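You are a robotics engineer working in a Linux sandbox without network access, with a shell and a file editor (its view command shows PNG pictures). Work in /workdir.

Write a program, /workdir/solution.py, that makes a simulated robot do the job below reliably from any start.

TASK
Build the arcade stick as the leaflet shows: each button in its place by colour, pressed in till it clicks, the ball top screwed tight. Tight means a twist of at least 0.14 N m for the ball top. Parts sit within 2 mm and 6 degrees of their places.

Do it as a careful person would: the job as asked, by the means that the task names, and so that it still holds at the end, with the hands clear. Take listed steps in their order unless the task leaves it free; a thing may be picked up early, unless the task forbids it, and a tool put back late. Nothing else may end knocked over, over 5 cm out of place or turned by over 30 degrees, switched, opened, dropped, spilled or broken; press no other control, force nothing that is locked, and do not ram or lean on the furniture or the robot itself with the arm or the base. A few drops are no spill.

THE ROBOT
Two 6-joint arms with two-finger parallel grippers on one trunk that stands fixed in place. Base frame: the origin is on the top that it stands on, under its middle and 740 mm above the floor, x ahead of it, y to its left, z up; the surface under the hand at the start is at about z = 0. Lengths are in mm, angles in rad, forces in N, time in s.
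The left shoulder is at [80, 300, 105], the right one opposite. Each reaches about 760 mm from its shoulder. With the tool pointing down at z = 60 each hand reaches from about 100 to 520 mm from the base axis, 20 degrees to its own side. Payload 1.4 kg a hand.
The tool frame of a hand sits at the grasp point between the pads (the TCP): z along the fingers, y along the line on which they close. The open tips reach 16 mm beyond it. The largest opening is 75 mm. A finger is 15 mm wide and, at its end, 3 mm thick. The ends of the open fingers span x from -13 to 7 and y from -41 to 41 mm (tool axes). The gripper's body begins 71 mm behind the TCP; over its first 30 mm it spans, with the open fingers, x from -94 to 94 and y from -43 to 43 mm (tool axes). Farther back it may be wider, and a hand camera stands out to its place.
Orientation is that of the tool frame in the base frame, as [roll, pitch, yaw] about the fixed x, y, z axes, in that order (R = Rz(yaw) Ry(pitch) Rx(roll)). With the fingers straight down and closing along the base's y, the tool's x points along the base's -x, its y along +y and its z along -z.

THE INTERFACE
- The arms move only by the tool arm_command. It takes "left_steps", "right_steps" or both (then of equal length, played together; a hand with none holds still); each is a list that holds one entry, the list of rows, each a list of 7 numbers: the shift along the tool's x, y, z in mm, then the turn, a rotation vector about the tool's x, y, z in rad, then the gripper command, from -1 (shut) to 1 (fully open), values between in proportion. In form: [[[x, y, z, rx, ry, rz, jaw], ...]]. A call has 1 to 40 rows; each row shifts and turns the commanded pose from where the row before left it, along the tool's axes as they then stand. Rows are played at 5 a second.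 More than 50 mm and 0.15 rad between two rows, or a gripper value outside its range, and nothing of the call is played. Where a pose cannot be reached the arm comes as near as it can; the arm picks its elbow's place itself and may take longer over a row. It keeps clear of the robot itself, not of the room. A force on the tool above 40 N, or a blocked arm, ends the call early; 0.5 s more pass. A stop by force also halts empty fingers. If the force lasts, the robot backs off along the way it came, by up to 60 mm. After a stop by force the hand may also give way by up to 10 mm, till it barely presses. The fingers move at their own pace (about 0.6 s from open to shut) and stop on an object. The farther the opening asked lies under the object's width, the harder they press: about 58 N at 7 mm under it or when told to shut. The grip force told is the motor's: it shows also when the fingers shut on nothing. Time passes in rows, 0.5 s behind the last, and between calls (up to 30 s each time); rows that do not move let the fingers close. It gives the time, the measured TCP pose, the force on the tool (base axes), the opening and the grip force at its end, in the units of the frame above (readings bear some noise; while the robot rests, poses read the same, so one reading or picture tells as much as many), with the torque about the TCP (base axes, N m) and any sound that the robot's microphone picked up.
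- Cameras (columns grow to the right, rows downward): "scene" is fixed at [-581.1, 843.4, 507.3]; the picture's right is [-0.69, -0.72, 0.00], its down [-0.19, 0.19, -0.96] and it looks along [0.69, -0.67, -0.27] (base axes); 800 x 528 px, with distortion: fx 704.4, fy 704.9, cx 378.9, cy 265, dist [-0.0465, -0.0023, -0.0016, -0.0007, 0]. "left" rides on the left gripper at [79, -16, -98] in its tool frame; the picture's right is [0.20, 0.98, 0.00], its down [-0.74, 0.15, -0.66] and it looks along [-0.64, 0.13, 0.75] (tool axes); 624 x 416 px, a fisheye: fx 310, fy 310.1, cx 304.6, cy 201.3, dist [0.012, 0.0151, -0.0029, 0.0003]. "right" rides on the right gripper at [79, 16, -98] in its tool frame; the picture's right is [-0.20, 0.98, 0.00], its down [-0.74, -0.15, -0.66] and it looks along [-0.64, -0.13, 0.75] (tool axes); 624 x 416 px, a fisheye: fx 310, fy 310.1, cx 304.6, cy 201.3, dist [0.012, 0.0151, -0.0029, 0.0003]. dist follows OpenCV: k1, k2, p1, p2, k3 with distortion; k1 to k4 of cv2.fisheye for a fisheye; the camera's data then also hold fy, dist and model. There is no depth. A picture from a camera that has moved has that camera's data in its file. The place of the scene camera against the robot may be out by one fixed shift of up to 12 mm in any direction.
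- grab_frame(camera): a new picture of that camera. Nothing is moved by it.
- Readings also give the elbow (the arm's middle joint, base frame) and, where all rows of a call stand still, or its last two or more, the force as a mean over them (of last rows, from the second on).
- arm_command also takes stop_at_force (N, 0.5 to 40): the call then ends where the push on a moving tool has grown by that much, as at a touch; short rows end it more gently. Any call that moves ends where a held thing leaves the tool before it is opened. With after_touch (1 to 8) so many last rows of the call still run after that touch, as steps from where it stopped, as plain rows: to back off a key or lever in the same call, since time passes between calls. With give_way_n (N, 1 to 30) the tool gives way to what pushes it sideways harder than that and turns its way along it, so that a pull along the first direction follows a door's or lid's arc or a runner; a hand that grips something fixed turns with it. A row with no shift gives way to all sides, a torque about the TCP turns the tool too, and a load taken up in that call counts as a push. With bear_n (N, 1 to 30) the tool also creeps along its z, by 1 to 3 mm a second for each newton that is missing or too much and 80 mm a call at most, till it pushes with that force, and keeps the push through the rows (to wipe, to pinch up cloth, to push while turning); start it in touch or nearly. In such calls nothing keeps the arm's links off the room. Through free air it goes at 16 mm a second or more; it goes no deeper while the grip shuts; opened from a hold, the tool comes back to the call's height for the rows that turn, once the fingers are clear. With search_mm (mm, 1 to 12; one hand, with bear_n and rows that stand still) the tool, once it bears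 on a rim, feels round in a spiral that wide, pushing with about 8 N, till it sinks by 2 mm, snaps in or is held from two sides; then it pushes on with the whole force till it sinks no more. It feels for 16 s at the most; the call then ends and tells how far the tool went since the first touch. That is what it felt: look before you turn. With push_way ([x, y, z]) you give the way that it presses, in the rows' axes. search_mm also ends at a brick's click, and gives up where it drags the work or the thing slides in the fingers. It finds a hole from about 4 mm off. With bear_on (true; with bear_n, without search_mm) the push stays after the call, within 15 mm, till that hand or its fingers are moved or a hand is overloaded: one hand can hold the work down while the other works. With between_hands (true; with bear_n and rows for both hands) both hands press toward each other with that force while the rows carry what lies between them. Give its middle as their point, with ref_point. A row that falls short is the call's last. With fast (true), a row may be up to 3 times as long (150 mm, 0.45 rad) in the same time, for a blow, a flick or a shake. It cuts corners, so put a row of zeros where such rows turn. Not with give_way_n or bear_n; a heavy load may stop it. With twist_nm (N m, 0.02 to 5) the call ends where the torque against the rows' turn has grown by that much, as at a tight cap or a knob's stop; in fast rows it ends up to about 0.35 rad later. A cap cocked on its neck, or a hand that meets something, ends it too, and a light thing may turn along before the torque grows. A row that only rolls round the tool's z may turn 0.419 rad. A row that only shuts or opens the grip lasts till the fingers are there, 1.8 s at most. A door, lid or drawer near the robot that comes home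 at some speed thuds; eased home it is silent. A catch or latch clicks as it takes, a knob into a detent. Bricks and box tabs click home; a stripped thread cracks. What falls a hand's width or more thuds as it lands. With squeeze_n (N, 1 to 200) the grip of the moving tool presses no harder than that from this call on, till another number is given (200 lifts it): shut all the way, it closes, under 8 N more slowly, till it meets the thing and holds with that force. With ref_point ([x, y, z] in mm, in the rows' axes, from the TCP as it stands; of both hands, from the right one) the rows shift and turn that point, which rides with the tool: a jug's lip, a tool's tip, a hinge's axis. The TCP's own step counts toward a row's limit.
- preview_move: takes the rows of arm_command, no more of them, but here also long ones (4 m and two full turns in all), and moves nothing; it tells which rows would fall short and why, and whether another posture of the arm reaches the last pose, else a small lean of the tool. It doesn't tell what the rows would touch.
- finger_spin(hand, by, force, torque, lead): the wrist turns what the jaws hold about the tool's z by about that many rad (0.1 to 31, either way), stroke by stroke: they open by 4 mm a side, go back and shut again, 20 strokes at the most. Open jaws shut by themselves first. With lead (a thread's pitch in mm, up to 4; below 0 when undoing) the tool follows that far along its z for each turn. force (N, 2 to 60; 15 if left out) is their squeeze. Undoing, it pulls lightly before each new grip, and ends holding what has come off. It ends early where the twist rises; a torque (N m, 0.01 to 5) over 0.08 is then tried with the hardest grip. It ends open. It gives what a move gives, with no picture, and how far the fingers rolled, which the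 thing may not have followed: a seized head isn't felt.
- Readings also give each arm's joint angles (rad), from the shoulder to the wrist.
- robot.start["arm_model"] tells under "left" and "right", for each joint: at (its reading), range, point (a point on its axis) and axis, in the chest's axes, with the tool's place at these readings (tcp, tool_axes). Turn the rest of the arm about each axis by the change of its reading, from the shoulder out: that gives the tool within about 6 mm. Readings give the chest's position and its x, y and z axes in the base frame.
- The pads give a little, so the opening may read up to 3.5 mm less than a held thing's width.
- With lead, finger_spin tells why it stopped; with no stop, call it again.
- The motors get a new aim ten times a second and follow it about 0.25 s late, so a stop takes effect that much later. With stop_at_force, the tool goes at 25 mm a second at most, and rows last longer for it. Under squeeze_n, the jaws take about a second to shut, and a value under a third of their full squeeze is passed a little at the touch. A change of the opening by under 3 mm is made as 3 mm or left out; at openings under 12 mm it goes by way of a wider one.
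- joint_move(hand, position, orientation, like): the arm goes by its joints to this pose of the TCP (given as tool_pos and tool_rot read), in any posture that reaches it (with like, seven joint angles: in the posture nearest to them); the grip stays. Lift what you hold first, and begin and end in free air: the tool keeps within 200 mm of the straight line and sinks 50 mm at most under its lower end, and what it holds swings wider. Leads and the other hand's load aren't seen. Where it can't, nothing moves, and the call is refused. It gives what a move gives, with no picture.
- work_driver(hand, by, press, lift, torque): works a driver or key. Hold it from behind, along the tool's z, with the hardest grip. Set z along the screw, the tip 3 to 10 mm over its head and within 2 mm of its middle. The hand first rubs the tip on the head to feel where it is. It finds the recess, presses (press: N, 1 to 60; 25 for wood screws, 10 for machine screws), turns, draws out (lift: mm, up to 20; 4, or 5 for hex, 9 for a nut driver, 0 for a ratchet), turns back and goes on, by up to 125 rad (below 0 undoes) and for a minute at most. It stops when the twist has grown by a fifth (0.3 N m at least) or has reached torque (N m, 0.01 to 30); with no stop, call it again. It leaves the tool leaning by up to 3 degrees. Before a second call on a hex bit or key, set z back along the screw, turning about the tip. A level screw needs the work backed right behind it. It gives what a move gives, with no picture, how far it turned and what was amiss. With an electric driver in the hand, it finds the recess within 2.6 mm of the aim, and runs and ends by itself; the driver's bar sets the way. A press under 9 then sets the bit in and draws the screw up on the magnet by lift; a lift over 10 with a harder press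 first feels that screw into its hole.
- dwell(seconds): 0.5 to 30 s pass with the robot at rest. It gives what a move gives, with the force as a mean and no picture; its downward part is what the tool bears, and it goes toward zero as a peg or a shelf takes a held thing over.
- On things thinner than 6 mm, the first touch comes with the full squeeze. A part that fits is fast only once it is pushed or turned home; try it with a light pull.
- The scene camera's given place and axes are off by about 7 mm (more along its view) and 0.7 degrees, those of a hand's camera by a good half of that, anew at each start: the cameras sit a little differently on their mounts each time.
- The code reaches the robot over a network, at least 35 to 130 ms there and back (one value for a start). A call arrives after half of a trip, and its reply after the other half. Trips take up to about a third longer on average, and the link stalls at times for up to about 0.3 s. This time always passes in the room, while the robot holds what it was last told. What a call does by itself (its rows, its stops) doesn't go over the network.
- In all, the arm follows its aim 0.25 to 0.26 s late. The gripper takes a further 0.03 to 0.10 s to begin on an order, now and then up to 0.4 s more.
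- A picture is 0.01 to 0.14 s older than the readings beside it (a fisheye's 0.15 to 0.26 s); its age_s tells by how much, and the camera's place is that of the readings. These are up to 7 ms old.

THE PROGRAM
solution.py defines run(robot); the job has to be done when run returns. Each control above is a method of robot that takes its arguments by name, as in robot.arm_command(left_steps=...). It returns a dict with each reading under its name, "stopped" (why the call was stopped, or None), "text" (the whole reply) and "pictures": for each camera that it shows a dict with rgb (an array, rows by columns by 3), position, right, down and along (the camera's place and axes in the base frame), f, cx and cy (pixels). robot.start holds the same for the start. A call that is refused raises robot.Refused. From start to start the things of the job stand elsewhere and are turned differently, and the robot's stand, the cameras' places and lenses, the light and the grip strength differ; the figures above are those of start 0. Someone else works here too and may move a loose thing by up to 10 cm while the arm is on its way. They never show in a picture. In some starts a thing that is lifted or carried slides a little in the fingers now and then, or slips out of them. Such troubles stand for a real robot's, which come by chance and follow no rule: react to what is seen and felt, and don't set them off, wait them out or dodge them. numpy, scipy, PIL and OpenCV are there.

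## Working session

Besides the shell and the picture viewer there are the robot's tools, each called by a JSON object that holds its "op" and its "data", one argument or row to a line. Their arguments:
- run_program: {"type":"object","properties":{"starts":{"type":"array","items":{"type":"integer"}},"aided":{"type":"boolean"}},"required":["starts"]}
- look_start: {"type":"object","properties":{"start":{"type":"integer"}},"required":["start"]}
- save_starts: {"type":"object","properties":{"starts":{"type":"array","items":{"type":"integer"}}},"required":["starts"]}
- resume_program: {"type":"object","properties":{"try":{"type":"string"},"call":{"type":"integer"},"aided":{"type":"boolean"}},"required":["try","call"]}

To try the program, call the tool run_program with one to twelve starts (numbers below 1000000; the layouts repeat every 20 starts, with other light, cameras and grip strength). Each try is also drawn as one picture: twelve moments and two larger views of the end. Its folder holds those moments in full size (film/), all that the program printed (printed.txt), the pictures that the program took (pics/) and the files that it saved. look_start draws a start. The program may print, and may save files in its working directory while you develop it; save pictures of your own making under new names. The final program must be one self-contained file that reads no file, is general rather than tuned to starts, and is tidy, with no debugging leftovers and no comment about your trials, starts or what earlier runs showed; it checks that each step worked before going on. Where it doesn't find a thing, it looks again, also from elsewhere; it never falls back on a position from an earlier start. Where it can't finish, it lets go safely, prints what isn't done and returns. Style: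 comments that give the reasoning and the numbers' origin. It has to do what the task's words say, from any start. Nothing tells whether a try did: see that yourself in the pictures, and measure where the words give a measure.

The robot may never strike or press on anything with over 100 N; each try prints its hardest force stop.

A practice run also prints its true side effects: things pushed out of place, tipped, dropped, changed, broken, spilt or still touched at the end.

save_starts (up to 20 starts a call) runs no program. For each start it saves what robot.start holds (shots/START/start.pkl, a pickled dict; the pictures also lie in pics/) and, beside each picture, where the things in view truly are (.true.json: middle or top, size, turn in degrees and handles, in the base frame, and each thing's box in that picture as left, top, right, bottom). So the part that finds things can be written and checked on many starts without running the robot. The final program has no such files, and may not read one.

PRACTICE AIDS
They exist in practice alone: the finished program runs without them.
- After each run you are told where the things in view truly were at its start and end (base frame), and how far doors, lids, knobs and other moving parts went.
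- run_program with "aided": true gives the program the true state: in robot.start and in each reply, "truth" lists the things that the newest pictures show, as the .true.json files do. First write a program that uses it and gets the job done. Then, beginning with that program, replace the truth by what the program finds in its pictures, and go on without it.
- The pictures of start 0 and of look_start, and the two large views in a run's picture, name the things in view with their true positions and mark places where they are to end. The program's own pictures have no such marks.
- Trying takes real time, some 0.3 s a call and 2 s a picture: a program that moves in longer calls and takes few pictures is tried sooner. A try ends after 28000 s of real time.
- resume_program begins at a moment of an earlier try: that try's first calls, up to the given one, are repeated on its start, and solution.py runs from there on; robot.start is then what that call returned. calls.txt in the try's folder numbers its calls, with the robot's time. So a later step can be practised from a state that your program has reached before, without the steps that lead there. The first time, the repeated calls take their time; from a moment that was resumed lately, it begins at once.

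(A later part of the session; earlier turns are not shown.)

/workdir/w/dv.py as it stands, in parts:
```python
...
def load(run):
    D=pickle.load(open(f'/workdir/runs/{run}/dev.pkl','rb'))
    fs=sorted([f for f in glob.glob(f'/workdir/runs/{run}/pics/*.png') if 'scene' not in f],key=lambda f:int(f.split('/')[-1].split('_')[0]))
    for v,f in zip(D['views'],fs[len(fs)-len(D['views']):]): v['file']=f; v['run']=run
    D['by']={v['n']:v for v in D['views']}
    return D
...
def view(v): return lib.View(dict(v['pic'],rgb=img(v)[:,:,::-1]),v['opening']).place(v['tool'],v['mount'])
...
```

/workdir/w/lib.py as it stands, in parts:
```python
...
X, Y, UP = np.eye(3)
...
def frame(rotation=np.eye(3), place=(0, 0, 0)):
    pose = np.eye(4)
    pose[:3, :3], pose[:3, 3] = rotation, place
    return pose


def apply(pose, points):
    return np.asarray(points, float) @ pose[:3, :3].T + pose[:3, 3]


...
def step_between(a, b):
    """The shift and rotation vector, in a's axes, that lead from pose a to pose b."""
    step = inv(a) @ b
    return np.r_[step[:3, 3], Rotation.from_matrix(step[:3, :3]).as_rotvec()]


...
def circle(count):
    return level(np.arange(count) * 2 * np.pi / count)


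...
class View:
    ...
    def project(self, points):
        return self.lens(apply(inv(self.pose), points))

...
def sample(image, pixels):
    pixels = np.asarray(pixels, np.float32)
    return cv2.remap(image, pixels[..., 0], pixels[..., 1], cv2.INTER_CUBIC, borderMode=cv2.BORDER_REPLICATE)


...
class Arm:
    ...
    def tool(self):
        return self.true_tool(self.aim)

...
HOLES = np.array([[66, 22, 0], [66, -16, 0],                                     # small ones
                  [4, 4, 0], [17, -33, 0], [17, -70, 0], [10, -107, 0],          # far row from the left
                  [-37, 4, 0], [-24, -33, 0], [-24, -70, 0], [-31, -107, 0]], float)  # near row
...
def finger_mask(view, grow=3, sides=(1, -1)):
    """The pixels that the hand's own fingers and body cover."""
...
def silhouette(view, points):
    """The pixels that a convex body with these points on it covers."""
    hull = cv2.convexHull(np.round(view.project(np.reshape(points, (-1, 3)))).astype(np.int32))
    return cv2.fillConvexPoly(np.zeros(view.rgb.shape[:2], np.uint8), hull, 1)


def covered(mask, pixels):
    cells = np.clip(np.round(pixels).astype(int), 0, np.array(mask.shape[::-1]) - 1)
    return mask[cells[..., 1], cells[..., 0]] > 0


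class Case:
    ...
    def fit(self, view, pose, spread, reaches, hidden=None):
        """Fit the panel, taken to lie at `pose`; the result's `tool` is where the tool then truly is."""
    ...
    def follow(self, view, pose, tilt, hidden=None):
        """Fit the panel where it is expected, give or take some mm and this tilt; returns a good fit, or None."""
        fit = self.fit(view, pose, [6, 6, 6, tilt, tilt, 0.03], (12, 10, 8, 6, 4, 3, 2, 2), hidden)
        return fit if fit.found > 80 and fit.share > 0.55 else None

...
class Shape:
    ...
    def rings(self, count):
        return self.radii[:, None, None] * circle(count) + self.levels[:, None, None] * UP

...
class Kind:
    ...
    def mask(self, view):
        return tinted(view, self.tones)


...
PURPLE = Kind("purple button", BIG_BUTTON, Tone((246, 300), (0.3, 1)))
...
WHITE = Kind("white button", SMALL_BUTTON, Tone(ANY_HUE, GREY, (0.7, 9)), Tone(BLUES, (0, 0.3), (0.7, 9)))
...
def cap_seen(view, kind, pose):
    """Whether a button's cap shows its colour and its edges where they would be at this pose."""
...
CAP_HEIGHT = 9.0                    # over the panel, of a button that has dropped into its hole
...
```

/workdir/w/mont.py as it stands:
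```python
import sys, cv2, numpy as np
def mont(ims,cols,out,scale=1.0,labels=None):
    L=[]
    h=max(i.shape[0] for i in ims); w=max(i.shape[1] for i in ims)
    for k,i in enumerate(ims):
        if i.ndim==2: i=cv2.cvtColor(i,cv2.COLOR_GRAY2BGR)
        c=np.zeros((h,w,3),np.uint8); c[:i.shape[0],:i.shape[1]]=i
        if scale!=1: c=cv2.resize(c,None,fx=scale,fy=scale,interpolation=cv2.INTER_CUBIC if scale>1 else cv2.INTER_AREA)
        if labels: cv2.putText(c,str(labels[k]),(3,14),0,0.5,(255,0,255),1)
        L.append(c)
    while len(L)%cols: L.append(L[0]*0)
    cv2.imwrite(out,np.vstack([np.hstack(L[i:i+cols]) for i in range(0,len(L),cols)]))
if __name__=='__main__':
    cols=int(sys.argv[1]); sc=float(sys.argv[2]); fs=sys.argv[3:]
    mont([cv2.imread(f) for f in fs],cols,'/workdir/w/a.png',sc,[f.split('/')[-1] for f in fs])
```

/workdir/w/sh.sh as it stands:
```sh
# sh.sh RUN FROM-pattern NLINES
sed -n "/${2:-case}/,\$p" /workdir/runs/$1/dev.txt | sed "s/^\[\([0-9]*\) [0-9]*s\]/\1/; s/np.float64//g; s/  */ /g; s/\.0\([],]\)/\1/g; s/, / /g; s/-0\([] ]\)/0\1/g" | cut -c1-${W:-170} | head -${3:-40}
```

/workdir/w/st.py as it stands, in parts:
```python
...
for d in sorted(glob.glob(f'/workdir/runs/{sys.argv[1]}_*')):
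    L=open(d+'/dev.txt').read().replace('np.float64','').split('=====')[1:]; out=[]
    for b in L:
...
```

```bash
cd /workdir && grep -n -i "trouble\|not to be\|not seen\|never" runs/018_start112/dev.txt | cut -c1-150; W=150 sh w/sh.sh 018_start112 "case" 40; cat w/pv.py; cat w/trace.py
```

```text
21:[76 151s] TROUBLE in locate the panel is not to be seen
223:[863 1352s] TROUBLE in fetch it is never where it was last seen
59 case [358 85.4 56] leaflet [169.4 30.3 -56] 1.0 true None clutter 41 spots 333
59 left [10 4 2 -37 -37 -27 0 1 3 5 8 0] [3.2 2.1 2.1] [4 -17]
59 right [-5 8 -5 -43 23 2 0 1 1 5 8 0] [-3.2 -2.1 1] [-2 -16]
59 parts 13 [('dust w' 253 306.0) ('teal b' 373 274.0) ('teal b' 489 282.0) ('red bu' 314 302.0) ('shaft ' 486 336.0) ('purple' 437 396.0) ('white ' 3
59 ===== white button 0 t 101.3
59 travel R [521 -150 64] pitch 0.36 roll 0.01 j6 0.2 slack 0.50
61 meas white v61 d155 True 1.63 [523 -149 17] tilt 0/0 err [-0.1 0.3 0.7]
61 travel R [517 -151 64] pitch 0.50 roll 0.00 j6 -0.1 slack 0.81
63 meas white v63 d152 True 1.66 [523 -149 17] tilt 0/0 err [-0.2 0.2 0.7]
65 meas white v65 d135 False 1.17 [523 -149 17] tilt 6/0 err [-0.2 0.2 0.7]
68 grip 25.2 moved [-2.5 0.2 -0.3] 0.55 [4.4 0.2 14.9] [-0.48 0 -0.88] F [0.5 -0.8 -0.8]
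68 insert
68 travel R [422 105 98] pitch 0.50 roll 0.00 j6 -0.1 slack 0.11
70 loc 0.35 foot [-0.3 -0.1 14.7] slid [0 0 1.1] tilt 0/0 err [-3.2 -0.2 2.8] Fz -1.7
72 loc 0.31 foot [-1.2 -0.6 0.5] slid [0 0 0] tilt 0/1 err [-3.2 0.2 1.6] Fz 1.4
74 loc 0.43 foot [0 -0.3 5.9] slid [0 0 1.4] tilt 0/0 err [-3.6 0.4 3.1] Fz 0.5
76 TROUBLE in locate the panel is not to be seen
76 recover
76 set_down
76 travel R [149 7 62] pitch 0.50 roll -0.00 j6 0.0 slack 0.89
81 meas white v81 d152 True 1.43 [152 12 16] tilt 1/0 err [-2 -0.4 0.5]
81 travel R [417 101 94] pitch 0.50 roll 0.00 j6 -0.1 slack 0.22
83 in_place False [ 20. 273. -36.]
84 travel L [151 16 65] pitch 0.20 roll 0.00 j6 -0.0 slack 0.61
86 meas white v86 d167 True 1.62 [151 14 17] tilt 1/0 err [0.4 -0.7 0.6]
88 meas white v88 d144 True 1.47 [151 14 16] tilt 1/0 err [0 -1.2 0]
91 grip 25.3 moved [0.9 0.1 0.1] 0.77 [-1 0.1 17.4] [-0.2 0 -0.98] F [-0.4 0.4 -0.7]
91 insert
91 travel L [420 109 100] pitch 0.20 roll -0.00 j6 -0.0 slack 0.34
93 loc 0.54 foot [-0.7 -0.2 10.6] slid [0 0 0.5] tilt 0/1 err [-0.6 -0.2 0.7] Fz -0.8
95 loc 0.50 foot [0.3 -0.1 7.7] slid [0 0 0.6] tilt 0/0 err [-0.6 -0.5 0.8] Fz 0.8
97 loc 0.55 foot [0.1 -0.2 5.2] slid [0 0 0.8] tilt 0/0 err [-0.8 -0.7 1.4] Fz -0.2
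101 travel L [418 111 94] pitch 0.30 roll 0.00 j6 -0.0 slack 0.52
103 in_place True [66. 22. -7.]
103 travel L [418 111 86] pitch 0.30 roll 0.00 j6 -0.0 slack 0.56
106 > arm_command {} [411.5 111 78.1] F [-1 1 16.1] M [-0.03 0.01 -0.02] w 0.0 45.5 ['heard: snap'] 
107 pressed
107 ===== white button 1 t 191.6
107 travel L [378 358 69] pitch 0.14 roll -0.00 j6 0.1 slack 0.51
109 meas white v109 d167 True 1.55 [378 360 20] tilt 1/0 err [-0.3 1.7 0.4]
"""pv.py run:n ... : panel fit + held part outline as logged"""
import sys; from dv import *; from lib import *
ims=[]; C={}
for a in sys.argv[1:]:
    run,n=a.split(':'); D=C.setdefault(run,None) or load(run); C[run]=D; v=D['by'][int(n)]; V=view(v); im=img(v)
    R=[r for r in D['rec'] if r['what']=='locate' and r['n']==int(n)]
    if R:
        r=R[0]; kind=[k for k in KINDS if k.name==r['kind']][0]
        for q in V.project(apply(r['case'],np.vstack([PRINT[0],OUTLINE[0]]))): cv2.circle(im,tuple(np.round(q).astype(int)),0,(0,0,255),-1)
        P=inv(v['mount'])@r['held']
        for q in V.lens(apply(P,kind.shape.contour(inv(P)[:3,3],True)[0])): cv2.circle(im,tuple(np.round(q).astype(int)),0,(0,255,0),-1)
    cv2.putText(im,a,(5,410),0,.5,(255,255,255)); ims.append(im)
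while len(ims)%2: ims.append(0*ims[0])
cv2.imwrite('o.png',np.vstack([np.hstack(ims[i:i+2]) for i in range(0,len(ims),2)]))
def _truth(robot,name,p):
    T=robot.truth or []
    for t in T:
        if 'case' in t['name']: robot.tcase=frame(rot(np.radians(t['yaw']+90)*UP),[t['centre'][0],t['centre'][1],56])
    c=robot.__dict__.get('tcase')
    L=[t for t in T if name in t['name']]
    if c is None or not L: return None,None
    t=min(L,key=lambda t:norm(apply(inv(c),t['centre'])-p))
    return apply(inv(c),t['centre']),t
def _wrap(cls,name,after=None,before=None):
    f=getattr(cls,name)
    def g(self,*a,**k):
        if before: before(self,*a,**k)
        try: r=f(self,*a,**k)
        except Trouble as e:
            if not hasattr(e,'told'): e.told=1; log('TROUBLE in',name,e)
            raise
        if after: after(self,r,*a,**k)
        return r
    setattr(cls,name,g)
_J=[]; _REC=[]
def _r(v,n=1): return np.round(v,n).tolist()
def _hp(h,T):
    q=h.motors_for(T); return f"{h.name[0].upper()} {_r(T[:3,3],0)} pitch {np.arcsin(-T[2,0]):.2f} roll {np.arcsin(T[2,1]):.2f} j6 {q[5]:.1f} slack {h.slack(q):.2f}"
def _ax(T): a=unit(np.r_[-T[:2,0],0]); return np.array([a,np.cross(UP,a),UP])
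_wrap(Job,'__init__',lambda s,r,*a:_J.append(s))
def _prep(s,r):
    log('case',_r(s.case.pose[:3,3]),'leaflet',_r(apply(inv(s.case.pose),s.bench.leaflet[:3,3])),_r(np.degrees(s.bench.leaflet[1,0])),'true',_truth(s.robot,'leaflet',UP)[0],'clutter',len(s.bench.clutter),'spots',len(s.bench.spots))
    for h in s.hands: log(h.name,_r(h.errors[:12]*1000,0),_r(h.errors[12:15]),_r(h.errors[15:17]*1000,0))
    log('parts',len(s.bench.parts),[(p.kind.name[:6],*_r(p.place[:2],0)) for p in s.bench.parts])
_wrap(Job,'prepare',_prep)
def _do(s,step): s.robot.tag=(step.kind.name,step.hole); log('=====',step.kind.name,step.hole,'t',s.hand.reply.get('time'))
_wrap(Job,'do',before=_do)
_Sinit=Sighting.__init__
def _S2(s,*a,**k): _Sinit(s,*a,**k); Sighting.last=s
Sighting.__init__=_S2
def _meas(s,r,part,*a,**k):
    v=part.view; C=s.case.pose; p=apply(inv(C),part.place); rb=_J[0].robot; keep=rb.truth
    rec=[x for x in _VIEWS if x['n']==v.n][0]; rb.truth=rec['truth']; t,T=_truth(rb,part.kind.name,p); rb.truth=keep; g=Sighting.last
    _REC.append(dict(what='measure',n=v.n,kind=part.kind.name,pose=part.pose,raw=g.pose,floor=part.floor,case=C,tool=v.tool,true=t,tilt=T and T['tilt'],sure=r))
    if r or 'notice' not in [f.name for f in _tb.extract_stack()]: log(f' meas {part.kind.name[:5]} v{v.n} d{norm(part.place-v.pose[:3,3]):.0f}',r,f'{g.match:.2f}',_r(part.place,0),f'tilt {np.degrees(angle_between(g.pose[:3,2],UP)):.0f}/{T and T["tilt"]}','err',t is not None and _r(_ax(v.tool)@(p-t)))
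_wrap(Bench,'measure',_meas)
_wrap(Hand,'travel',before=lambda s,T:log(' travel',_hp(s,T)))
_wrap(Hand,'pick_up',lambda s,r,k,p:log(' grip',s.opening,'moved',_r(step_between(gripped(p),s.held)[:3]),round(outline_fit.last.share,2),_r(s.held[:3,3]),_r(s.held[:3,2],2),'F',_r(s.reading('wrist_force'))))
_wrap(Job,'fetch',lambda s,r,*a:r or log(' NOT DIRECT'))
_wrap(Job,'in_place',lambda s,r,step:log(' in_place',r,_truth(s.robot,step.kind.name,step.seat)[0]))
_wrap(Job,'press',lambda s,r,step:log(' pressed'))
for _n in ('set_down','insert','screw','recover'): _wrap(Job,_n,before=lambda s,*a,_n=_n:log(' ',_n))
_wrap(Job,'search',before=lambda s,*a:log(' SEARCH'))
_of=outline_fit
def outline_fit(*a,**k):
    f=_of(*a,**k); outline_fit.last=f; return f
def _loc(s,r):
    C,P=r; t,T=_truth(s.robot,s.kind.name,P[:3,3]); f=outline_fit.last; B=_ax(inv(C)@s.tool)
    seat=min([x.seat for x in STEPS],key=lambda x:norm((x-P[:3,3])[:2]))
    _REC.append(dict(what='locate',n=_VIEWS[-1]['n'],kind=s.kind.name,taken=s.taken,held=s.held,case=C,part=P,true=t,tilt=T and T['tilt'],filled=set(s.bench.case.filled)))
    log(f'  loc {f.share:.2f} foot',_r(B@(apply(P,s.kind.shape.foot)-seat)),'slid',_r(step_between(s.taken,s.held)[:3]),f'tilt {np.degrees(angle_between(P[:3,2],UP)):.0f}/{T and T["tilt"]}','err',t is not None and _r(B@(P[:3,3]-t)),'Fz',s.reading('wrist_force')[2])
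_wrap(Hand,'locate',_loc)
_TW=[]
_wrap(Hand,'slide',lambda s,r,*a:'work_over' in [f.name for f in _tb.extract_stack()] and log('  wo',round(s.push,1),*(lambda t,T:(t,T and T['tilt']))(*_truth(s.robot,'washer',SHAFT))))
def _snd(s,r,*a,**k):
    st=[f.name for f in _tb.extract_stack()]
    if 'twist_nm' in k or 'tighten' in st and 'wind_back' not in st:
        T=_truth(s.robot,'ball',SHAFT)[1]; _TW.append(f'{s.reading("moment")[2]*100:.0f}'+'!'*bool(r)+(f'@{T.get("yaw",0):.0f}' if T and (r or 'tighten' in st) else ''))
_wrap(Arm,'send',_snd)
def _tw(): t=' '.join(_TW); _TW.clear(); return t
_wrap(Job,'ball_height',lambda s,r,*a:log('  ball',r and round(r,1),round(outline_fit.last.share,2),_truth(s.robot,'ball',SHAFT)[0],'Mz',_tw()))
_wrap(Job,'screw',lambda s,r,*a:log('  tight',_tw()))
_run=run
def run(robot):
    robot=Spy(robot)
    try: _run(robot)
    except Exception: log(_tb.format_exc()); print(_tb.format_exc()[-400:])
    log('END',_J[0].hand.reply.get('time'))
    dev_save(robot,case=_J[0].case.pose,rec=_REC,errors={h.name:h.errors for h in _J[0].hands})
```

```bash
cd /workdir/w && python3 pv.py 018_start112:70 018_start112:72 018_start112:74 018_start112:76 && sed -n 165,226p ../runs/018_start112/dev.txt | sed "s/^\[\([0-9]*\) [0-9]*s\]/\1/; s/np.float64//g; s/  */ /g; s/\.0\([],]\)/\1/g; s/, / /g" | cut -c1-120
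```

```text
274 meas purpl v274 d161 True 1.11 [329 -147 20] tilt 15/0 err [1.3 -1.3 0.1]
274 travel R [329 -151 68] pitch 0.06 roll 0.08 j6 -0.2 slack 0.44
276 meas purpl v276 d164 True 1.41 [330 -147 19] tilt 4/0 err [2.6 -0.8 -0.9]
276 travel R [326 -149 67] pitch 0.20 roll 0.00 j6 0.0 slack 0.59
278 meas purpl v278 d160 True 1.22 [329 -147 20] tilt 4/0 err [1.5 -1.1 -0.1]
280 meas purpl v280 d137 False 0.85 [329 -147 20] tilt 1/0 err [1.5 -1.1 -0.1]
283 grip 31.6 moved [0.7 -0.4 0.4] 0.61 [-1.4 -0.4 16.6] [-0.2 -0 -0.98] F [0.1 0.3 -1.6]
283 insert
283 travel R [330 50 99] pitch 0.20 roll -0.00 j6 -0.1 slack 0.21
285 loc 0.64 foot [-1.5 1 10.7] slid [-0.2 -0.3 0.5] tilt 0/2 err [0.7 0.2 -0.2] Fz 1.1
287 loc 0.64 foot [0.1 -0.2 4.5] slid [-0.3 -0.1 0.5] tilt 0/3 err [0.8 0.5 -0.4] Fz -0.7
291 travel R [329 48 95] pitch 0.30 roll 0.00 j6 -0.1 slack 0.42
293 in_place False [-24. -33. -7.]
293 recover
306 travel R [329 48 95] pitch 0.30 roll 0.00 j6 -0.1 slack 0.42
308 in_place False [-24. -33. -7.]
308 meas purpl v296 d317 False 0.52 [330 46 72] tilt 17/0 err [-0.3 7.1 23.1]
308 travel R [327 43 120] pitch 0.30 roll 0.00 j6 -0.1 slack 0.33
310 meas purpl v310 d158 False 0.25 [330 46 72] tilt 3/0 err [-6.9 -2 23.1]
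310 SEARCH
323 meas purpl v313 d317 False 0.46 [330 47 72] tilt 17/0 err [0.4 6.5 23.1]
348 meas purpl v340 d261 False 0.33 [331 57 72] tilt 2/0 err [-0.4 -5.6 23.2]
386 travel L [328 60 121] pitch 0.20 roll 0.00 j6 -0.0 slack 0.34
388 meas purpl v388 d164 False 0.52 [325 58 72] tilt 14/0 err [-10.4 -1.8 23.2]
388 SEARCH
401 meas purpl v393 d301 False 0.44 [333 57 72] tilt 2/0 err [-2.5 -3.9 23.1]
439 meas purpl v431 d261 False 0.29 [330 57 72] tilt 1/0 err [0.1 -5.9 23.2]
465 travel L [327 58 121] pitch 0.20 roll 0.00 j6 0.5 slack 0.32
467 meas purpl v467 d165 False 0.53 [323 54 72] tilt 7/0 err [-10.4 -1.3 23.2]
467 SEARCH
480 meas purpl v472 d299 False 0.46 [333 57 72] tilt 2/0 err [-3.1 -4 23.2]
518 meas purpl v510 d264 False 0.33 [330 57 72] tilt 47/0 err [0.3 -5.8 23.2]
543 travel R [329 53 120] pitch 0.30 roll 0.00 j6 0.4 slack 0.28
545 meas purpl v545 d159 False 0.41 [330 57 72] tilt 91/0 err [3.7 4.5 23.2]
545 SEARCH
558 meas purpl v548 d315 False 0.51 [331 46 72] tilt 16/0 err [-0.5 6.9 23.2]
583 meas purpl v575 d263 False 0.35 [331 57 72] tilt 1/0 err [0 -5.8 23.1]
621 travel L [330 61 121] pitch 0.20 roll 0.00 j6 -0.5 slack 0.31
623 meas purpl v623 d165 False 0.40 [329 61 72] tilt 73/0 err [-10.1 -2.8 23.2]
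623 SEARCH
636 meas purpl v628 d301 False 0.38 [333 57 72] tilt 1/0 err [-2.7 -3.2 23.2]
674 meas purpl v666 d260 False 0.38 [331 57 72] tilt 47/0 err [-0 -5.8 23.2]
699 travel R [326 56 120] pitch 0.30 roll 0.00 j6 -0.7 slack 0.22
701 meas purpl v701 d152 False 0.54 [320 54 72] tilt 8/0 err [-13.1 5.2 23.2]
701 SEARCH
714 meas purpl v704 d314 False 0.51 [331 47 72] tilt 17/0 err [-0.7 6.5 23.1]
739 meas purpl v731 d262 False 0.37 [330 57 72] tilt 2/0 err [0.3 -6.1 23.2]
777 travel L [326 56 121] pitch 0.20 roll 0.00 j6 1.0 slack 0.25
779 meas purpl v779 d165 True 1.02 [330 52 73] tilt 80/0 err [-3.6 0.7 24.4]
779 travel L [320 44 114] pitch -0.80 roll -0.00 j6 -1.2 slack 0.17
781 meas purpl v781 d174 False 0.16 [329 52 72] tilt 29/0 err [3.7 -2.5 23.2]
781 SEARCH
794 meas purpl v786 d302 False 0.57 [333 56 72] tilt 5/0 err [-2.4 -3.1 23.1]
832 meas purpl v824 d260 False 0.42 [330 57 72] tilt 39/0 err [0.4 -5.9 23.2]
858 travel L [327 56 121] pitch 0.20 roll 0.00 j6 1.0 slack 0.25
860 meas purpl v860 d169 True 0.96 [331 53 73] tilt 79/0 err [-3 0.9 24.1]
861 travel R [317 43 109] pitch 0.98 roll 0.00 j6 -0.2 slack 0.92
863 meas purpl v863 d143 False 0.42 [331 53 73] tilt 93/0 err [-2.4 2 24.1]
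863 TROUBLE in fetch it is never where it was last seen
863 recover
876 travel R [336 46 95] pitch 0.30 roll 0.00 j6 0.9 slack 0.25
878 in_place True [-24. -33. -7.]
```

View /workdir/w/o.png

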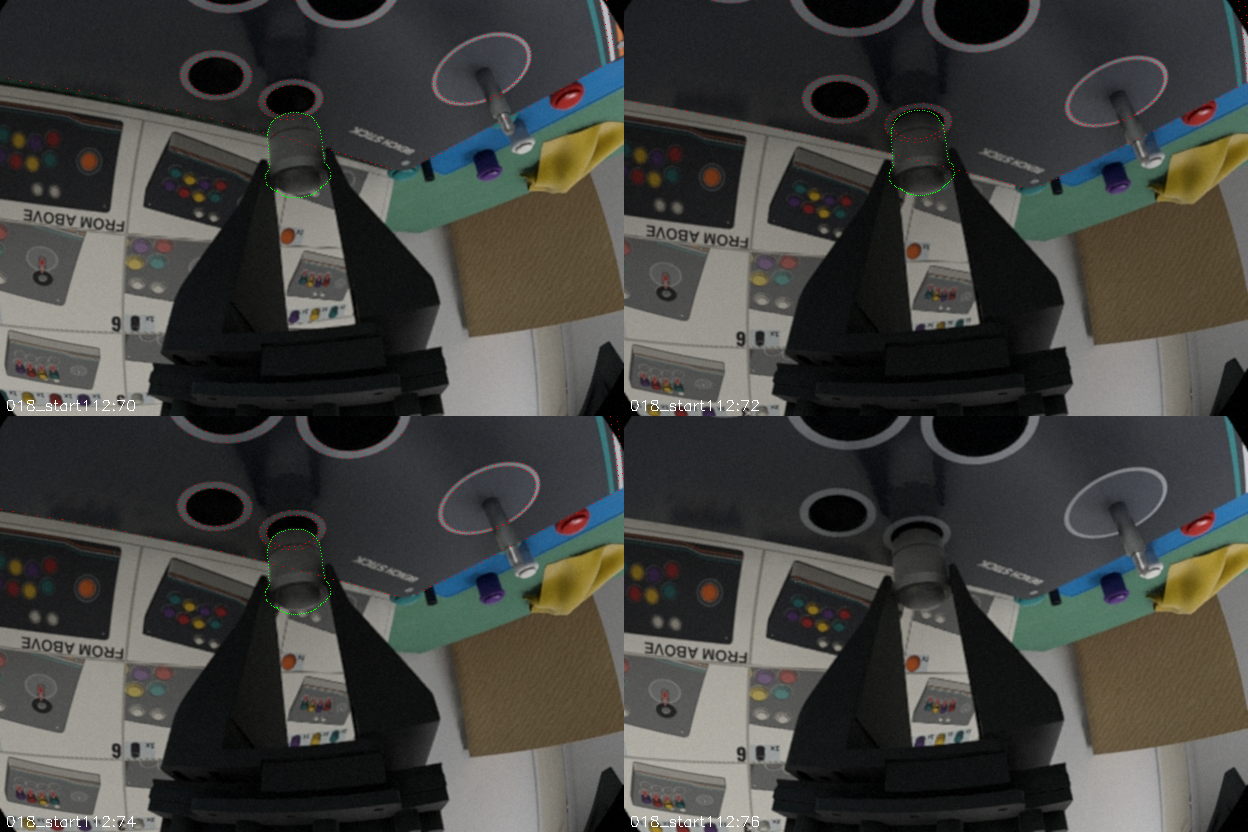

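```bash
cd /workdir/w && cat dv.py && cat > t1.py <<'E'
from dv import *; from lib import *
D=load('018_start112')
R={r['n']:r for r in D['rec'] if r['what']=='locate'}
c=Case(); c.pose=D['case']
for n,prev in ((70,70),(72,70),(74,72),(76,74)):
    v=D['by'][n]; V=view(v); r=R[prev]
    hidden=finger_mask(V)|silhouette(V,apply(V.tool@r['held'],1.15*WHITE.shape.rings(16)))
    for tilt in (0.003,0.01,0.03):
        f=c.fit(V,r['case'],[6,6,6,tilt,tilt,.03],(12,10,8,6,4,3,2,2),hidden)
        print(n,tilt,f.found,round(f.share,2),np.round(step_between(c.pose,f.case),3))
E
python3 t1.py; python3 pv.py 018_start112:293 018_start112:308
```

```text
import pickle,cv2,numpy as np,glob
from mont import mont
import lib
np.set_printoptions(precision=2,suppress=True,linewidth=200)
def load(run):
    D=pickle.load(open(f'/workdir/runs/{run}/dev.pkl','rb'))
    fs=sorted([f for f in glob.glob(f'/workdir/runs/{run}/pics/*.png') if 'scene' not in f],key=lambda f:int(f.split('/')[-1].split('_')[0]))
    for v,f in zip(D['views'],fs[len(fs)-len(D['views']):]): v['file']=f; v['run']=run
    D['by']={v['n']:v for v in D['views']}
    return D
def img(v): return cv2.imread(v['file'])
def view(v): return lib.View(dict(v['pic'],rgb=img(v)[:,:,::-1]),v['opening']).place(v['tool'],v['mount'])
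def crop(im,uv,r,s):
    c=cv2.getRectSubPix(im,(2*r,2*r),(float(round(uv[0]))-.5,float(round(uv[1]))-.5)); return cv2.resize(c,None,fx=s,fy=s,interpolation=cv2.INTER_CUBIC)
def draw(im,V,shape,pose,c0,r,s,col=(0,255,0)):
    pts=shape.contour(lib.inv(pose)[:3,3])[0]; uv=V.lens(lib.apply(pose,pts))
    for q in (uv-np.round(c0)+r+.5)*s-.5: cv2.circle(im,(int(round(q[0])),int(round(q[1]))),1 if s>2 else 0,col,-1)
70 0.003 255 0.85 [-0.21  0.09 -0.19 -0.    0.   -0.  ]
70 0.01 255 0.85 [-0.21  0.08 -0.19 -0.    0.   -0.  ]
70 0.03 255 0.85 [-0.21  0.08 -0.19 -0.    0.   -0.  ]
72 0.003 264 0.93 [-0.38  0.27  0.01 -0.    0.   -0.  ]
72 0.01 264 0.93 [-0.38  0.27 -0.   -0.    0.   -0.  ]
72 0.03 264 0.93 [-0.38  0.28 -0.   -0.    0.   -0.  ]
74 0.003 269 0.9 [-0.01  0.34  0.51  0.    0.   -0.  ]
74 0.01 268 0.89 [ 0.01  0.34  0.49  0.    0.   -0.  ]
74 0.03 269 0.9 [ 0.01  0.34  0.49  0.    0.   -0.  ]
76 0.003 16 0.06 [-5.4  -4.25  6.49  0.    0.   -0.06]
76 0.01 13 0.05 [-2.62 -1.25  4.39  0.01  0.   -0.07]
76 0.03 90 0.32 [-1.14 -0.55 -7.32  0.01 -0.06 -0.01]
```

```bash
cd /workdir/w && cat >> t1.py <<'E'
for n in (70,72,74,76): print(n,D['by'][n]['tool'][:3,3],step_between(D['by'][74]['tool'],D['by'][n]['tool'])*[1,1,1,100,100,100], D['by'][n].keys())
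for n in (293,308,878):
    v=D['by'][n]; V=view(v); c.filled=set(range(7)); f=c.follow(V,c.pose,0.003,finger_mask(V)); kind=PURPLE
    pose=f.case@frame(place=HOLES[7]+CAP_HEIGHT*UP+kind.shape.foot); top=-kind.shape.foot
    px=V.project(apply(pose,top-2*UP+7*circle(24)))
    print(n,f.found,f.share,covered(kind.mask(V),px).mean(),[np.percentile(sample(t,px[None]),[10,50,90]) for t in V.tones],cap_seen(V,kind,pose))
E
python3 t1.py | tail -7; sed -n 15,22p ../runs/018_start112/dev.txt | cut -c1-200; sed -n 70,80p ../runs/018_start112/calls.txt | cut -c1-200
```

```text
70 [421.67 104.27 100.54] [-3.4   0.22 -7.41 -0.19 -0.11 -0.18] dict_keys(['n', 'h', 'pic', 'tool', 'mount', 'opening', 'truth', 'motors', 'errors', 'where', 'tag', 'file', 'run'])
72 [421.12 103.83  87.81] [ 3.31  0.25  3.43  0.71  0.8  -0.34] dict_keys(['n', 'h', 'pic', 'tool', 'mount', 'opening', 'truth', 'motors', 'errors', 'where', 'tag', 'file', 'run'])
74 [422.2  104.54  92.4 ] [ 0.  0.  0.  0.  0. -0.] dict_keys(['n', 'h', 'pic', 'tool', 'mount', 'opening', 'truth', 'motors', 'errors', 'where', 'tag', 'file', 'run'])
76 [422.2  104.54  80.45] [ 5.73 -0.05 10.48  0.    0.   -0.  ] dict_keys(['n', 'h', 'pic', 'tool', 'mount', 'opening', 'truth', 'motors', 'errors', 'where', 'tag', 'file', 'run'])
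293 385 0.8461538461538461 0.25 [array([265.26, 266.85, 269.19]), array([0.26, 0.29, 0.31]), array([0.57, 0.62, 0.67])] False
308 375 0.8333333333333334 0.0 [array([265.06, 266.76, 268.15]), array([0.24, 0.25, 0.29]), array([0.55, 0.62, 0.65])] False
878 365 0.8508158508158508 0.875 [array([263.96, 266.4 , 268.51]), array([0.28, 0.38, 0.4 ]), array([0.59, 0.62, 0.76])] True
[68 132s]  grip 25.2 moved [-2.5, 0.2, -0.3] 0.55 [4.4, 0.2, 14.9] [-0.48, 0.0, -0.88] F [0.5, -0.8, -0.8]
[68 132s]   insert
[68 132s]  travel R [422.0, 105.0, 98.0] pitch 0.50 roll 0.00 j6 -0.1 slack 0.11
[70 138s]   loc 0.35 foot [-0.3, -0.1, 14.7] slid [-0.0, 0.0, 1.1] tilt 0/0 err [-3.2, -0.2, 2.8] Fz -1.7
[72 142s]   loc 0.31 foot [-1.2, -0.6, 0.5] slid [0.0, -0.0, -0.0] tilt 0/1 err [-3.2, 0.2, 1.6] Fz 1.4
[74 145s]   loc 0.43 foot [-0.0, -0.3, 5.9] slid [-0.0, 0.0, 1.4] tilt 0/0 err [-3.6, 0.4, 3.1] Fz 0.5
[76 151s] TROUBLE in locate the panel is not to be seen
[76 151s]   recover
70 123.0 s grab_frame
71 125.1 s arm_command
72 125.2 s grab_frame
73 127.3 s arm_command
74 127.3 s grab_frame
75 129.2 s arm_command
76 129.3 s grab_frame
77 143.0 s arm_command
78 145.0 s arm_command
79 146.8 s arm_command
80 148.4 s arm_command
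```

View /workdir/w/o.png

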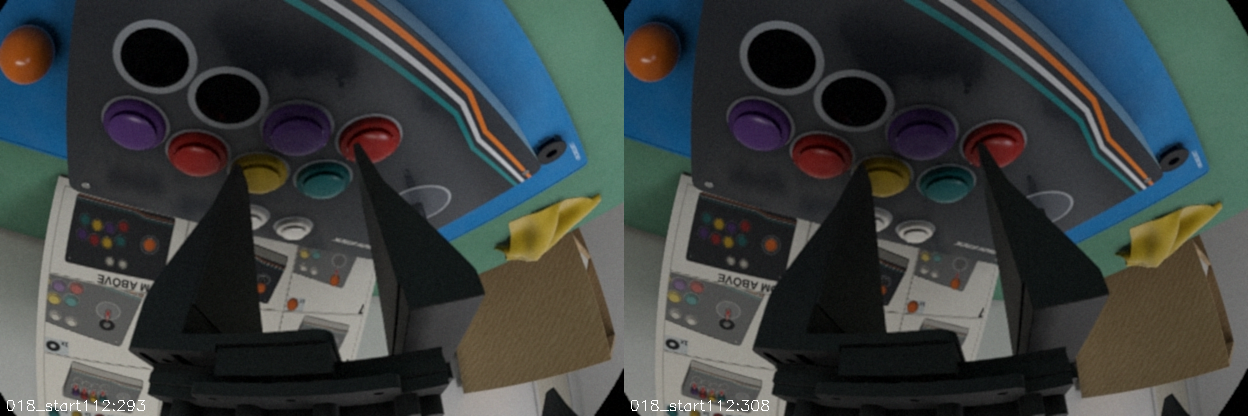

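```bash
cd /workdir && W=140 sh w/sh.sh 018_start119 "purple button 5" 22; cat w/mock.py | head -150
```

```text
181 ===== purple button 5 t 294.6
181 meas purpl v33 d348 True 1.36 [227 -154 20] tilt 14/0 err [1.9 1.7 0.1]
181 meas purpl v62 d219 True 1.62 [505 242 18] tilt 14/12 err [0.6 1.7 -0.1]
181 travel L [504 246 66] pitch 0.17 roll -0.06 j6 -0.2 slack 0.34
183 meas purpl v183 d164 True 1.69 [506 241 19] tilt 12/12 err [0.5 0.5 0.9]
185 meas purpl v185 d139 True 1.61 [505 240 18] tilt 8/12 err [-0.6 -0.9 0.3]
188 grip 31.7 moved [1.2 -0.3 0.1] 0.74 [1.3 -0.3 16.9] [-0.31 0 -0.95] F [-1.6 0.6 -0.5]
188 insert
188 TROUBLE in insert held as it is it cannot be brought to its place
188 recover
188 set_down
188 travel L [149 14 65] pitch 0.31 roll 0.00 j6 -0.1 slack 0.77
193 travel L [364 -113 95] pitch 0.40 roll 0.00 j6 -0.1 slack 0.25
195 in_place False [-128. -140. -36.]
195 meas purpl v193 d159 True 1.46 [150 11 18] tilt 1/0 err [-1.5 -1.3 1.5]
196 travel R [149 7 66] pitch 0.20 roll 0.00 j6 0.0 slack 0.56
198 meas purpl v198 d165 True 1.35 [152 11 16] tilt 8/0 err [1.3 -0.1 0.3]
198 travel R [152 9 65] pitch 0.17 roll 0.03 j6 0.0 slack 0.52
200 meas purpl v200 d165 True 1.26 [152 12 16] tilt 5/0 err [2.5 -0.5 -0.1]
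200 travel R [227 -162 68] pitch 0.11 roll 0.16 j6 -0.3 slack 0.53
202 meas purpl v202 d169 True 1.42 [231 -155 20] tilt 5/0 err [1.3 -1.1 0.1]
202 travel R [227 -156 68] pitch 0.20 roll 0.00 j6 -0.4 slack 0.54
"""crude offline stand-in: python3 mock.py START [option ...]"""
import sys,os,types,time,numpy as np,cv2,cam
cv2.setNumThreads(1)
import lib as L
from lib import frame,rot,apply,inv,norm,unit,UP,X,Y,level,circle,tilt_to
COL={'teal':(25,130,135),'yellow':(215,175,35),'red':(190,45,40),'purple':(110,65,150),'white':(215,215,210),'sleeve':(28,28,28),'washer':(48,46,48),'ball':(215,110,35)}
SH={'white':L.SMALL_BUTTON,'sleeve':L.SLEEVE,'washer':L.WASHER,'ball':L.BALL}
def texture():
    s=8; t=np.full((190*s,290*s,3),68,np.uint8); P=lambda p:(int(((p[1]+145)*s-.5)*16),int(((p[0]+95)*s-.5)*16))
    def disc(p,r,c): cv2.circle(t,P(p),int(r*s*16),c,-1,cv2.LINE_AA,4)
    for h,r in zip(L.HOLES,L.HOLE_RADII): disc(h,r+3.2,(200,)*3); disc(h,r,(8,)*3)
    disc(L.SHAFT,27.3,(200,)*3); disc(L.SHAFT,25,(100,100,110))
    for a,b in zip(L.WHITE_STRIPE,L.WHITE_STRIPE[1:]): cv2.line(t,P(a),P(b),(200,)*3,25,cv2.LINE_AA,4)
    return (cv2.GaussianBlur((t/255).astype(np.float32)**2.2,(0,0),2.5)**(1/2.2)*255).astype(np.uint8)
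class Refused(Exception): pass
class Mock:
    Refused=Refused
    def __init__(s,n,opts):
        s.rng=r=np.random.default_rng(n); s.s0=cam.start(n%20); T=cam.truth(n%20); s.tex=texture(); s.t=0; s.opts=opts; s.k=0
        g=lambda w:[np.array(t['centre'],float) for t in T if w in t['name']]
        s.case=g('case')[0]; s.case[2]=56; s.leaf=(g('leaflet')+[s.case+[275,0,0]])[0]*[1,1,0]-[96,0,0]; s.parts=[]
        for t in T:
            for c in COL:
                if c in t['name'].split(): s.parts.append(types.SimpleNamespace(c=c,name=t['name'],shape=SH.get(c,L.BIG_BUTTON),pose=frame(rot(np.radians(t['tilt'])*level(np.radians(t['yaw']))),t['centre']),at=None,done=0))
        for c,k in dict(teal=2,yellow=2,red=2,purple=2,white=2,sleeve=1,washer=1,ball=1).items():
            if sum(p.c==c for p in s.parts)<k:
                off={'sleeve':[-154,170,-50],'washer':[-105,220,-44]}.get(c,[-100,-270,-36]); print('missing',c)
                s.parts.append(types.SimpleNamespace(c=c,name={'sleeve':'shaft sleeve','washer':'dust washer'}.get(c,c+' button'),shape=SH.get(c,L.BIG_BUTTON),pose=frame(rot(1.57*Y*(c=='sleeve')),s.case+off),at=None,done=0))
        for p in s.parts:
            if 'lying' in opts and p.c not in('washer','ball'): p.pose[:3,:3]=rot(r.choice([1.57,1.57,3.14])*level(r.uniform(0,7))); s.rest(p)
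        s.arms={}
        for h in('left','right'):
            a=L.Arm(types.SimpleNamespace(start=s.s0),h); a.find_mount(s.s0['pictures'][h])
            a.errors=r.normal(size=18)*np.r_[.008,.01,.02,.04,.04,.04,0,.0003,.001,.002,.005,0,7,3,2,.004,.008,0]; a.cmd=a.read_tool(); a.q=a.read(); a.w=75.; a.load=None; a.F=0; a.M=0; a.sq=200; s.arms[h]=a
        s.start=dict(s.s0,truth=s.truth())
        v=L.View(s.s0['pictures']['left'],75); s.rays={h:L.View(s.s0['pictures'][h],75).rays(np.stack(np.meshgrid(np.arange(624),np.arange(416)),-1)).astype(np.float32) for h in s.arms}
    def truth(s): return [dict(name=p.name,centre=p.pose[:3,3].round(1).tolist(),tilt=round(np.degrees(L.angle_between(p.pose[:3,2],UP)))) for p in s.parts]+[dict(name='case',centre=list(s.case),yaw=-90),dict(name='leaflet',centre=list(s.leaf+[96,0,0]))]
    def floor(s,p): d=np.abs(p-s.case)[:2]; return 56 if np.all(d<[95,145]) else 4 if np.all(d<[140,320]) else 0
    def rest(s,p):
        z=p.pose[:3,2]
        if p.c!='ball': z=UP*np.sign(z[2]) if abs(z[2])>.8 or p.c=='washer' else unit(z*[1,1,0])
        p.pose=frame(tilt_to(z),np.r_[p.pose[:2,3],s.floor(p.pose[:3,3])+p.shape.foot_depth(z)])
    def reply(s,text='',stopped=None):
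        r=dict(stopped=stopped,text='time\n'+text if text else 'time',time=round(s.t,1),truth=s.truth())
        for h,a in s.arms.items():
            T=a.chain(a.q)[0]; r.update({h+'_tool_pos':T[:3,3].round(1).tolist(),h+'_tool_rot':L.Rotation.from_matrix(T[:3,:3]).as_euler('xyz').round(3).tolist(),h+'_gripper_width':round(a.w,1),h+'_wrist_force':[0,0,round(a.F,1)],h+'_moment':[0,0,a.M],h+'_grasp_force':20*bool(a.load)})
        return r
    def arm_command(s,left_steps=None,right_steps=None,squeeze_n=None,twist_nm=None):
        a=s.arms['left' if left_steps else 'right']; rows=np.array((left_steps or right_steps)[0]); text=''; s.t+=.2*len(rows)+.6; a.sq=squeeze_n or a.sq
        assert 1<=len(rows)<=40 and np.isfinite(rows).all()
        if norm(rows[:,:3],axis=1).max()>50 or norm(rows[:,3:6],axis=1).max()>.15: print('!!ROW TOO LONG'); raise Refused('row too long')
        noise=s.rng.normal(size=6)*[.0008,.0005,.0005,.001,.001,.001]
        for row in rows:
            T0=a.true_tool(a.q); a.cmd=a.cmd@L.twist(row); q=a.solve(a.cmd)
            if a.slack(q)<-.03: text='out of reach'; a.cmd=a.chain(a.q)[0]; break
            T=a.true_tool(q+noise); w=(row[6]+1)*37.5; up=0; p=a.load; tip=apply(T,[-2.5,0,15.5]); a.M=0
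            if p and p.at is None:
                f=apply(T@a.held,p.shape.foot*np.sign((T@a.held)[2,2]))-s.case; ok=abs((T@a.held)[2,2])>.94
                if norm((f-L.SHAFT)[:2])<8 and f[2]>8: up=(35-(2.5 if p.c=="ball" else 25)*(ok and (norm((f-L.SHAFT)[:2])<(1.3 if p.c=="ball" else 5 if p.shape.window else 2.2) or a.inside)))-f[2]; a.inside=f[2]+max(up,0)<34
                elif np.all(np.abs(f[:2])<[95,145]): up=-f[2]-24*(ok and (norm((f-L.HOLES)[:,:2],axis=1).min()<1.7 or a.inside)); a.inside=f[2]+max(up,0)<-1
                if 'slip' in s.opts and f[2]>30 and s.rng.random()<.02:
                    p.pose=frame(rot(s.rng.normal(size=3)*2),p.pose[:3,3]); s.rest(p); a.load=None; a.w=0; a.cmd=a.chain(a.q)[0]; return s.reply(stopped='the held thing left the tool')
            for b in s.parts:
                if a.w<3 and isinstance(b.at,int) and norm((tip-b.pose[:3,3])[:2])<10:
                    up=65-tip[2]
                    if up>7 and not b.done: b.done=1; text='heard: snap'
            a.F=max(up,0)*1.6; a.q=a.motors_for(L.shifted(T,max(up,0)*UP)); T=a.true_tool(a.q)
            if p and p.at is None: p.pose=T@a.held
            if p and p.at=='shaft':
                p.pose[2,3]=max(99,p.pose[2,3]+(T[:3,:3]@T0[:3,:3].T)[1,0]/6.28); a.M=.05+(p.pose[2,3]==99)*a.sq*.016; p.done=p.done or a.M>.3
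                if twist_nm and a.M>twist_nm: a.cmd=a.chain(a.q)[0]; return s.reply(stopped='the twist has grown')
            if p and w>a.w+1:
                a.load=None; f=p.pose[:3,3]-s.case
                if p.at is None and a.inside:
                    if 'button' in p.name: p.at=int(norm((f-L.HOLES)[:,:2],axis=1).argmin()); p.pose=frame(place=s.case+L.HOLES[p.at]-7.5*UP)
                    else: p.at='shaft'; p.pose=frame(place=s.case+L.SHAFT+{'ball':49,'sleeve':13,'washer':1.2}[p.c]*UP); p.done=p.c!='ball'
                elif p.at is None: s.rest(p)
            if not a.load:
                for b in s.parts:
                    g=apply(inv(T)@b.pose,b.shape.grip*UP*(b.c!='sleeve'))
                    if w<2*b.shape.radius<a.w and abs(g[0]+2.5)<12 and abs(g[1])<a.w/2-b.shape.radius+1 and -10<g[2]<18:
                        a.load=b; a.held=L.gripped(inv(T)@b.pose) if b.c!='ball' else frame((inv(T)@b.pose)[:3,:3],g*[1,0,1]); a.inside=False
                a.w=2*a.load.shape.radius-.4 if a.load else w
        return s.reply(text)
    def grab_frame(s,camera):
        a=s.arms[camera]; pic=dict(s.s0['pictures'][camera]); v=L.View(pic,a.w).place(a.true_tool(a.q),a.mount); e=v.pose[:3,3]
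        R=s.rays[camera]@v.pose[:3,:3].T.astype(np.float32); dz=np.minimum(R[...,2:],-1e-3); at=lambda z:(e-s.case).astype(np.float32)+R*np.float32(z-e[2])/dz
        im=np.empty((416,624,3),np.uint8); im[:]=(85,135,100); g=at(0); im[(g[...,0]+s.case[0]>730)|(np.abs(g[...,1]-50)>650)]=(170,168,160); im[norm(g[...,:2]-[-15,476],axis=-1)<90]=COL['yellow']
        im[np.all(np.abs(at(4)[...,:2])<[140,320],-1)]=(35,110,175)
        def poly(P,c,hull=False):
            if not hull: P=np.vstack([np.linspace(p,q,12) for p,q in zip(P,np.roll(P,-1,0))])
            if (apply(inv(v.pose),P)[:,2]<0).all(): return
            px=(v.project(P)*16).astype(np.int32); cv2.fillPoly(im,[cv2.convexHull(px) if hull else px],tuple(map(float,c)),cv2.LINE_8,4)
        poly(s.leaf+np.array([[0,-210,0],[0,210,0],[96,210,265],[96,-210,265]]),(200,192,175))
        def box():
            C=np.array([[1,1,0],[1,-1,0],[-1,-1,0],[-1,1,0]])*[95,145,0]+s.case
            for p,q in zip(C,np.roll(C,-1,0)): poly(np.array([p,q,q-52*UP,p-52*UP]),(75,90,105))
            g=at(56); m=np.all(np.abs(g[...,:2])<[95,145],-1); im[m]=cv2.remap(s.tex,(g[...,1]+145)*8-.5,(g[...,0]+95)*8-.5,cv2.INTER_LINEAR,borderMode=1)[m]
        def part(p):
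            d=norm(p.pose[:3,3]-e); G=p.shape.rings(48); G=G*(1-.45*d/310/np.array([p.shape.radius]*2+[p.shape.height/2])); G=apply(p.pose,G)
            if isinstance(p.at,int): G[...,2]=np.maximum(G[...,2],56)
            for k in sorted(range(len(G)-1),key=lambda k:-norm(G[k:k+2].mean((0,1))-e)): poly(G[k:k+2].reshape(-1,3),np.array(COL[p.c])*(1 if p.c=='ball' else [.8,.8,.8,.9,1,.85,.7,1,1][k]),True)
            if p.c=='washer': poly(apply(p.pose,7*circle(30)+.8*UP),(35,110,175) if p.pose[2,3]<40 else (75,75,75),True)
        P=sorted(s.parts,key=lambda p:-norm(p.pose[:3,3]-e))
        [part(p) for p in P if p.pose[2,3]<45]; box(); [part(p) for p in P if p.pose[2,3]>=45]
        im[L.finger_mask(v,0)>0]=45
        im=cv2.GaussianBlur((im/255).astype(np.float32)**2.2,(0,0),.7)**(1/2.2)*255; pic['rgb']=np.clip(im+s.rng.normal(size=(416,624,1))*2,0,255).astype(np.uint8)
        s.k+=1; cv2.imwrite(f'pics/{s.k:03d}_{camera}.png',pic['rgb'][...,::-1])
        return dict(s.reply(),pictures={camera:pic})
if __name__=='__main__':
    n=int(sys.argv[1]); d=f'/workdir/runs/m{n}'; os.system(f'rm -rf {d}; mkdir -p {d}/pics'); os.chdir(d); m=Mock(n,sys.argv[2:]); G={}
    exec(compile(open('/workdir/solution.py').read(),'/workdir/solution.py','exec'),G); t=time.time(); G['run'](m)
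    print('MOCK',n,'undone',[(p.c,p.at) for p in m.parts if not p.done],f'sim {m.t:.0f}s pics {m.k} cpu {time.time()-t:.0f}s')
```

```bash
cd /workdir && grep -n -B3 -A3 "out of reach" runs/018_start114/dev.txt | sed "s/np.float64//g; s/  */ /g; s/\.0\([],]\)/\1/g; s/, / /g" | cut -c1-330 | head -16; cat w/ed.py; cat build.py
```

```text
210-[351 701s] recover
211-[351 701s] set_down
212-[351 711s] travel L [119 100 61] pitch -0.70 roll 0.00 j6 -1.7 slack 0.39
213:[354 738s] > arm_command {} [118.1 91.2 67.1] F [-4.5 -2.2 11.6] M [1.22 1.07 0.66] w 31.2 52.9 ["left hand out of reach approached as far as the arm can: row 1 (row 1: the arm would meet the robot's body; short by 5.0 mm and 0.0 rad)"] 
214:[355 739s] TROUBLE in slide the left arm stopped: out of reach
215-[355 739s] recover
216-[355 739s] set_down
217-[355 750s] travel L [119 100 61] pitch -0.70 roll 0.00 j6 -1.7 slack 0.39
218:[357 763s] > arm_command {} [114.9 93 64.6] F [-3.6 -2.8 8.7] M [0.89 0.75 0.57] w 31.2 52.8 ["left hand out of reach approached as far as the arm can: row 1 (row 1: the arm would meet the robot's body; short by 3.0 mm and 0.0 rad)"] 
219:[358 764s] TROUBLE in slide the left arm stopped: out of reach
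220-[358 764s] recover
221-[358 764s] set_down
222-[358 775s] travel L [119 100 61] pitch -0.70 roll 0.00 j6 -1.7 slack 0.39
223:[360 786s] > arm_command {} [114.6 92.6 67.7] F [-1.7 -2.7 1.1] M [0.12 0.15 0.3] w 31.2 53.5 ["left hand out of reach approached as far as the arm can: row 1 (row 1: the arm would meet the robot's body; short by 5.0 mm and 0.0 rad)"] 
224:[361 787s] TROUBLE in slide the left arm stopped: out of reach
225-[361 787s] recover
import glob
def sub(tag,old,new,count=1):
    p=glob.glob(f'/workdir/src/{tag}*.py')[0]; s=open(p).read()
    assert old in s,(tag,old[:60]); open(p,'w').write(s.replace(old,new) if count==0 else s.replace(old,new,count))
def span(tag,a,b,new):
    p=glob.glob(f'/workdir/src/{tag}*.py')[0]; s=open(p).read()
    i=s.index(a); j=s.index(b,i+1) if b else len(s); open(p,'w').write(s[:i]+new+s[j:])
import glob,sys
src='\n\n'.join(open(f).read() for f in sorted(glob.glob('/workdir/src/[0-9]*.py')))
open('/workdir/w/lib.py','w').write(src)
if len(sys.argv)>1:
    extra='' if sys.argv[1]=='final' else '\n\n'+open('/workdir/w/devhook.py').read()+''.join('\n\n'+open(f'/workdir/w/{a}.py').read() for a in sys.argv[1:])
    open('/workdir/solution.py','w').write(src+extra)
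```

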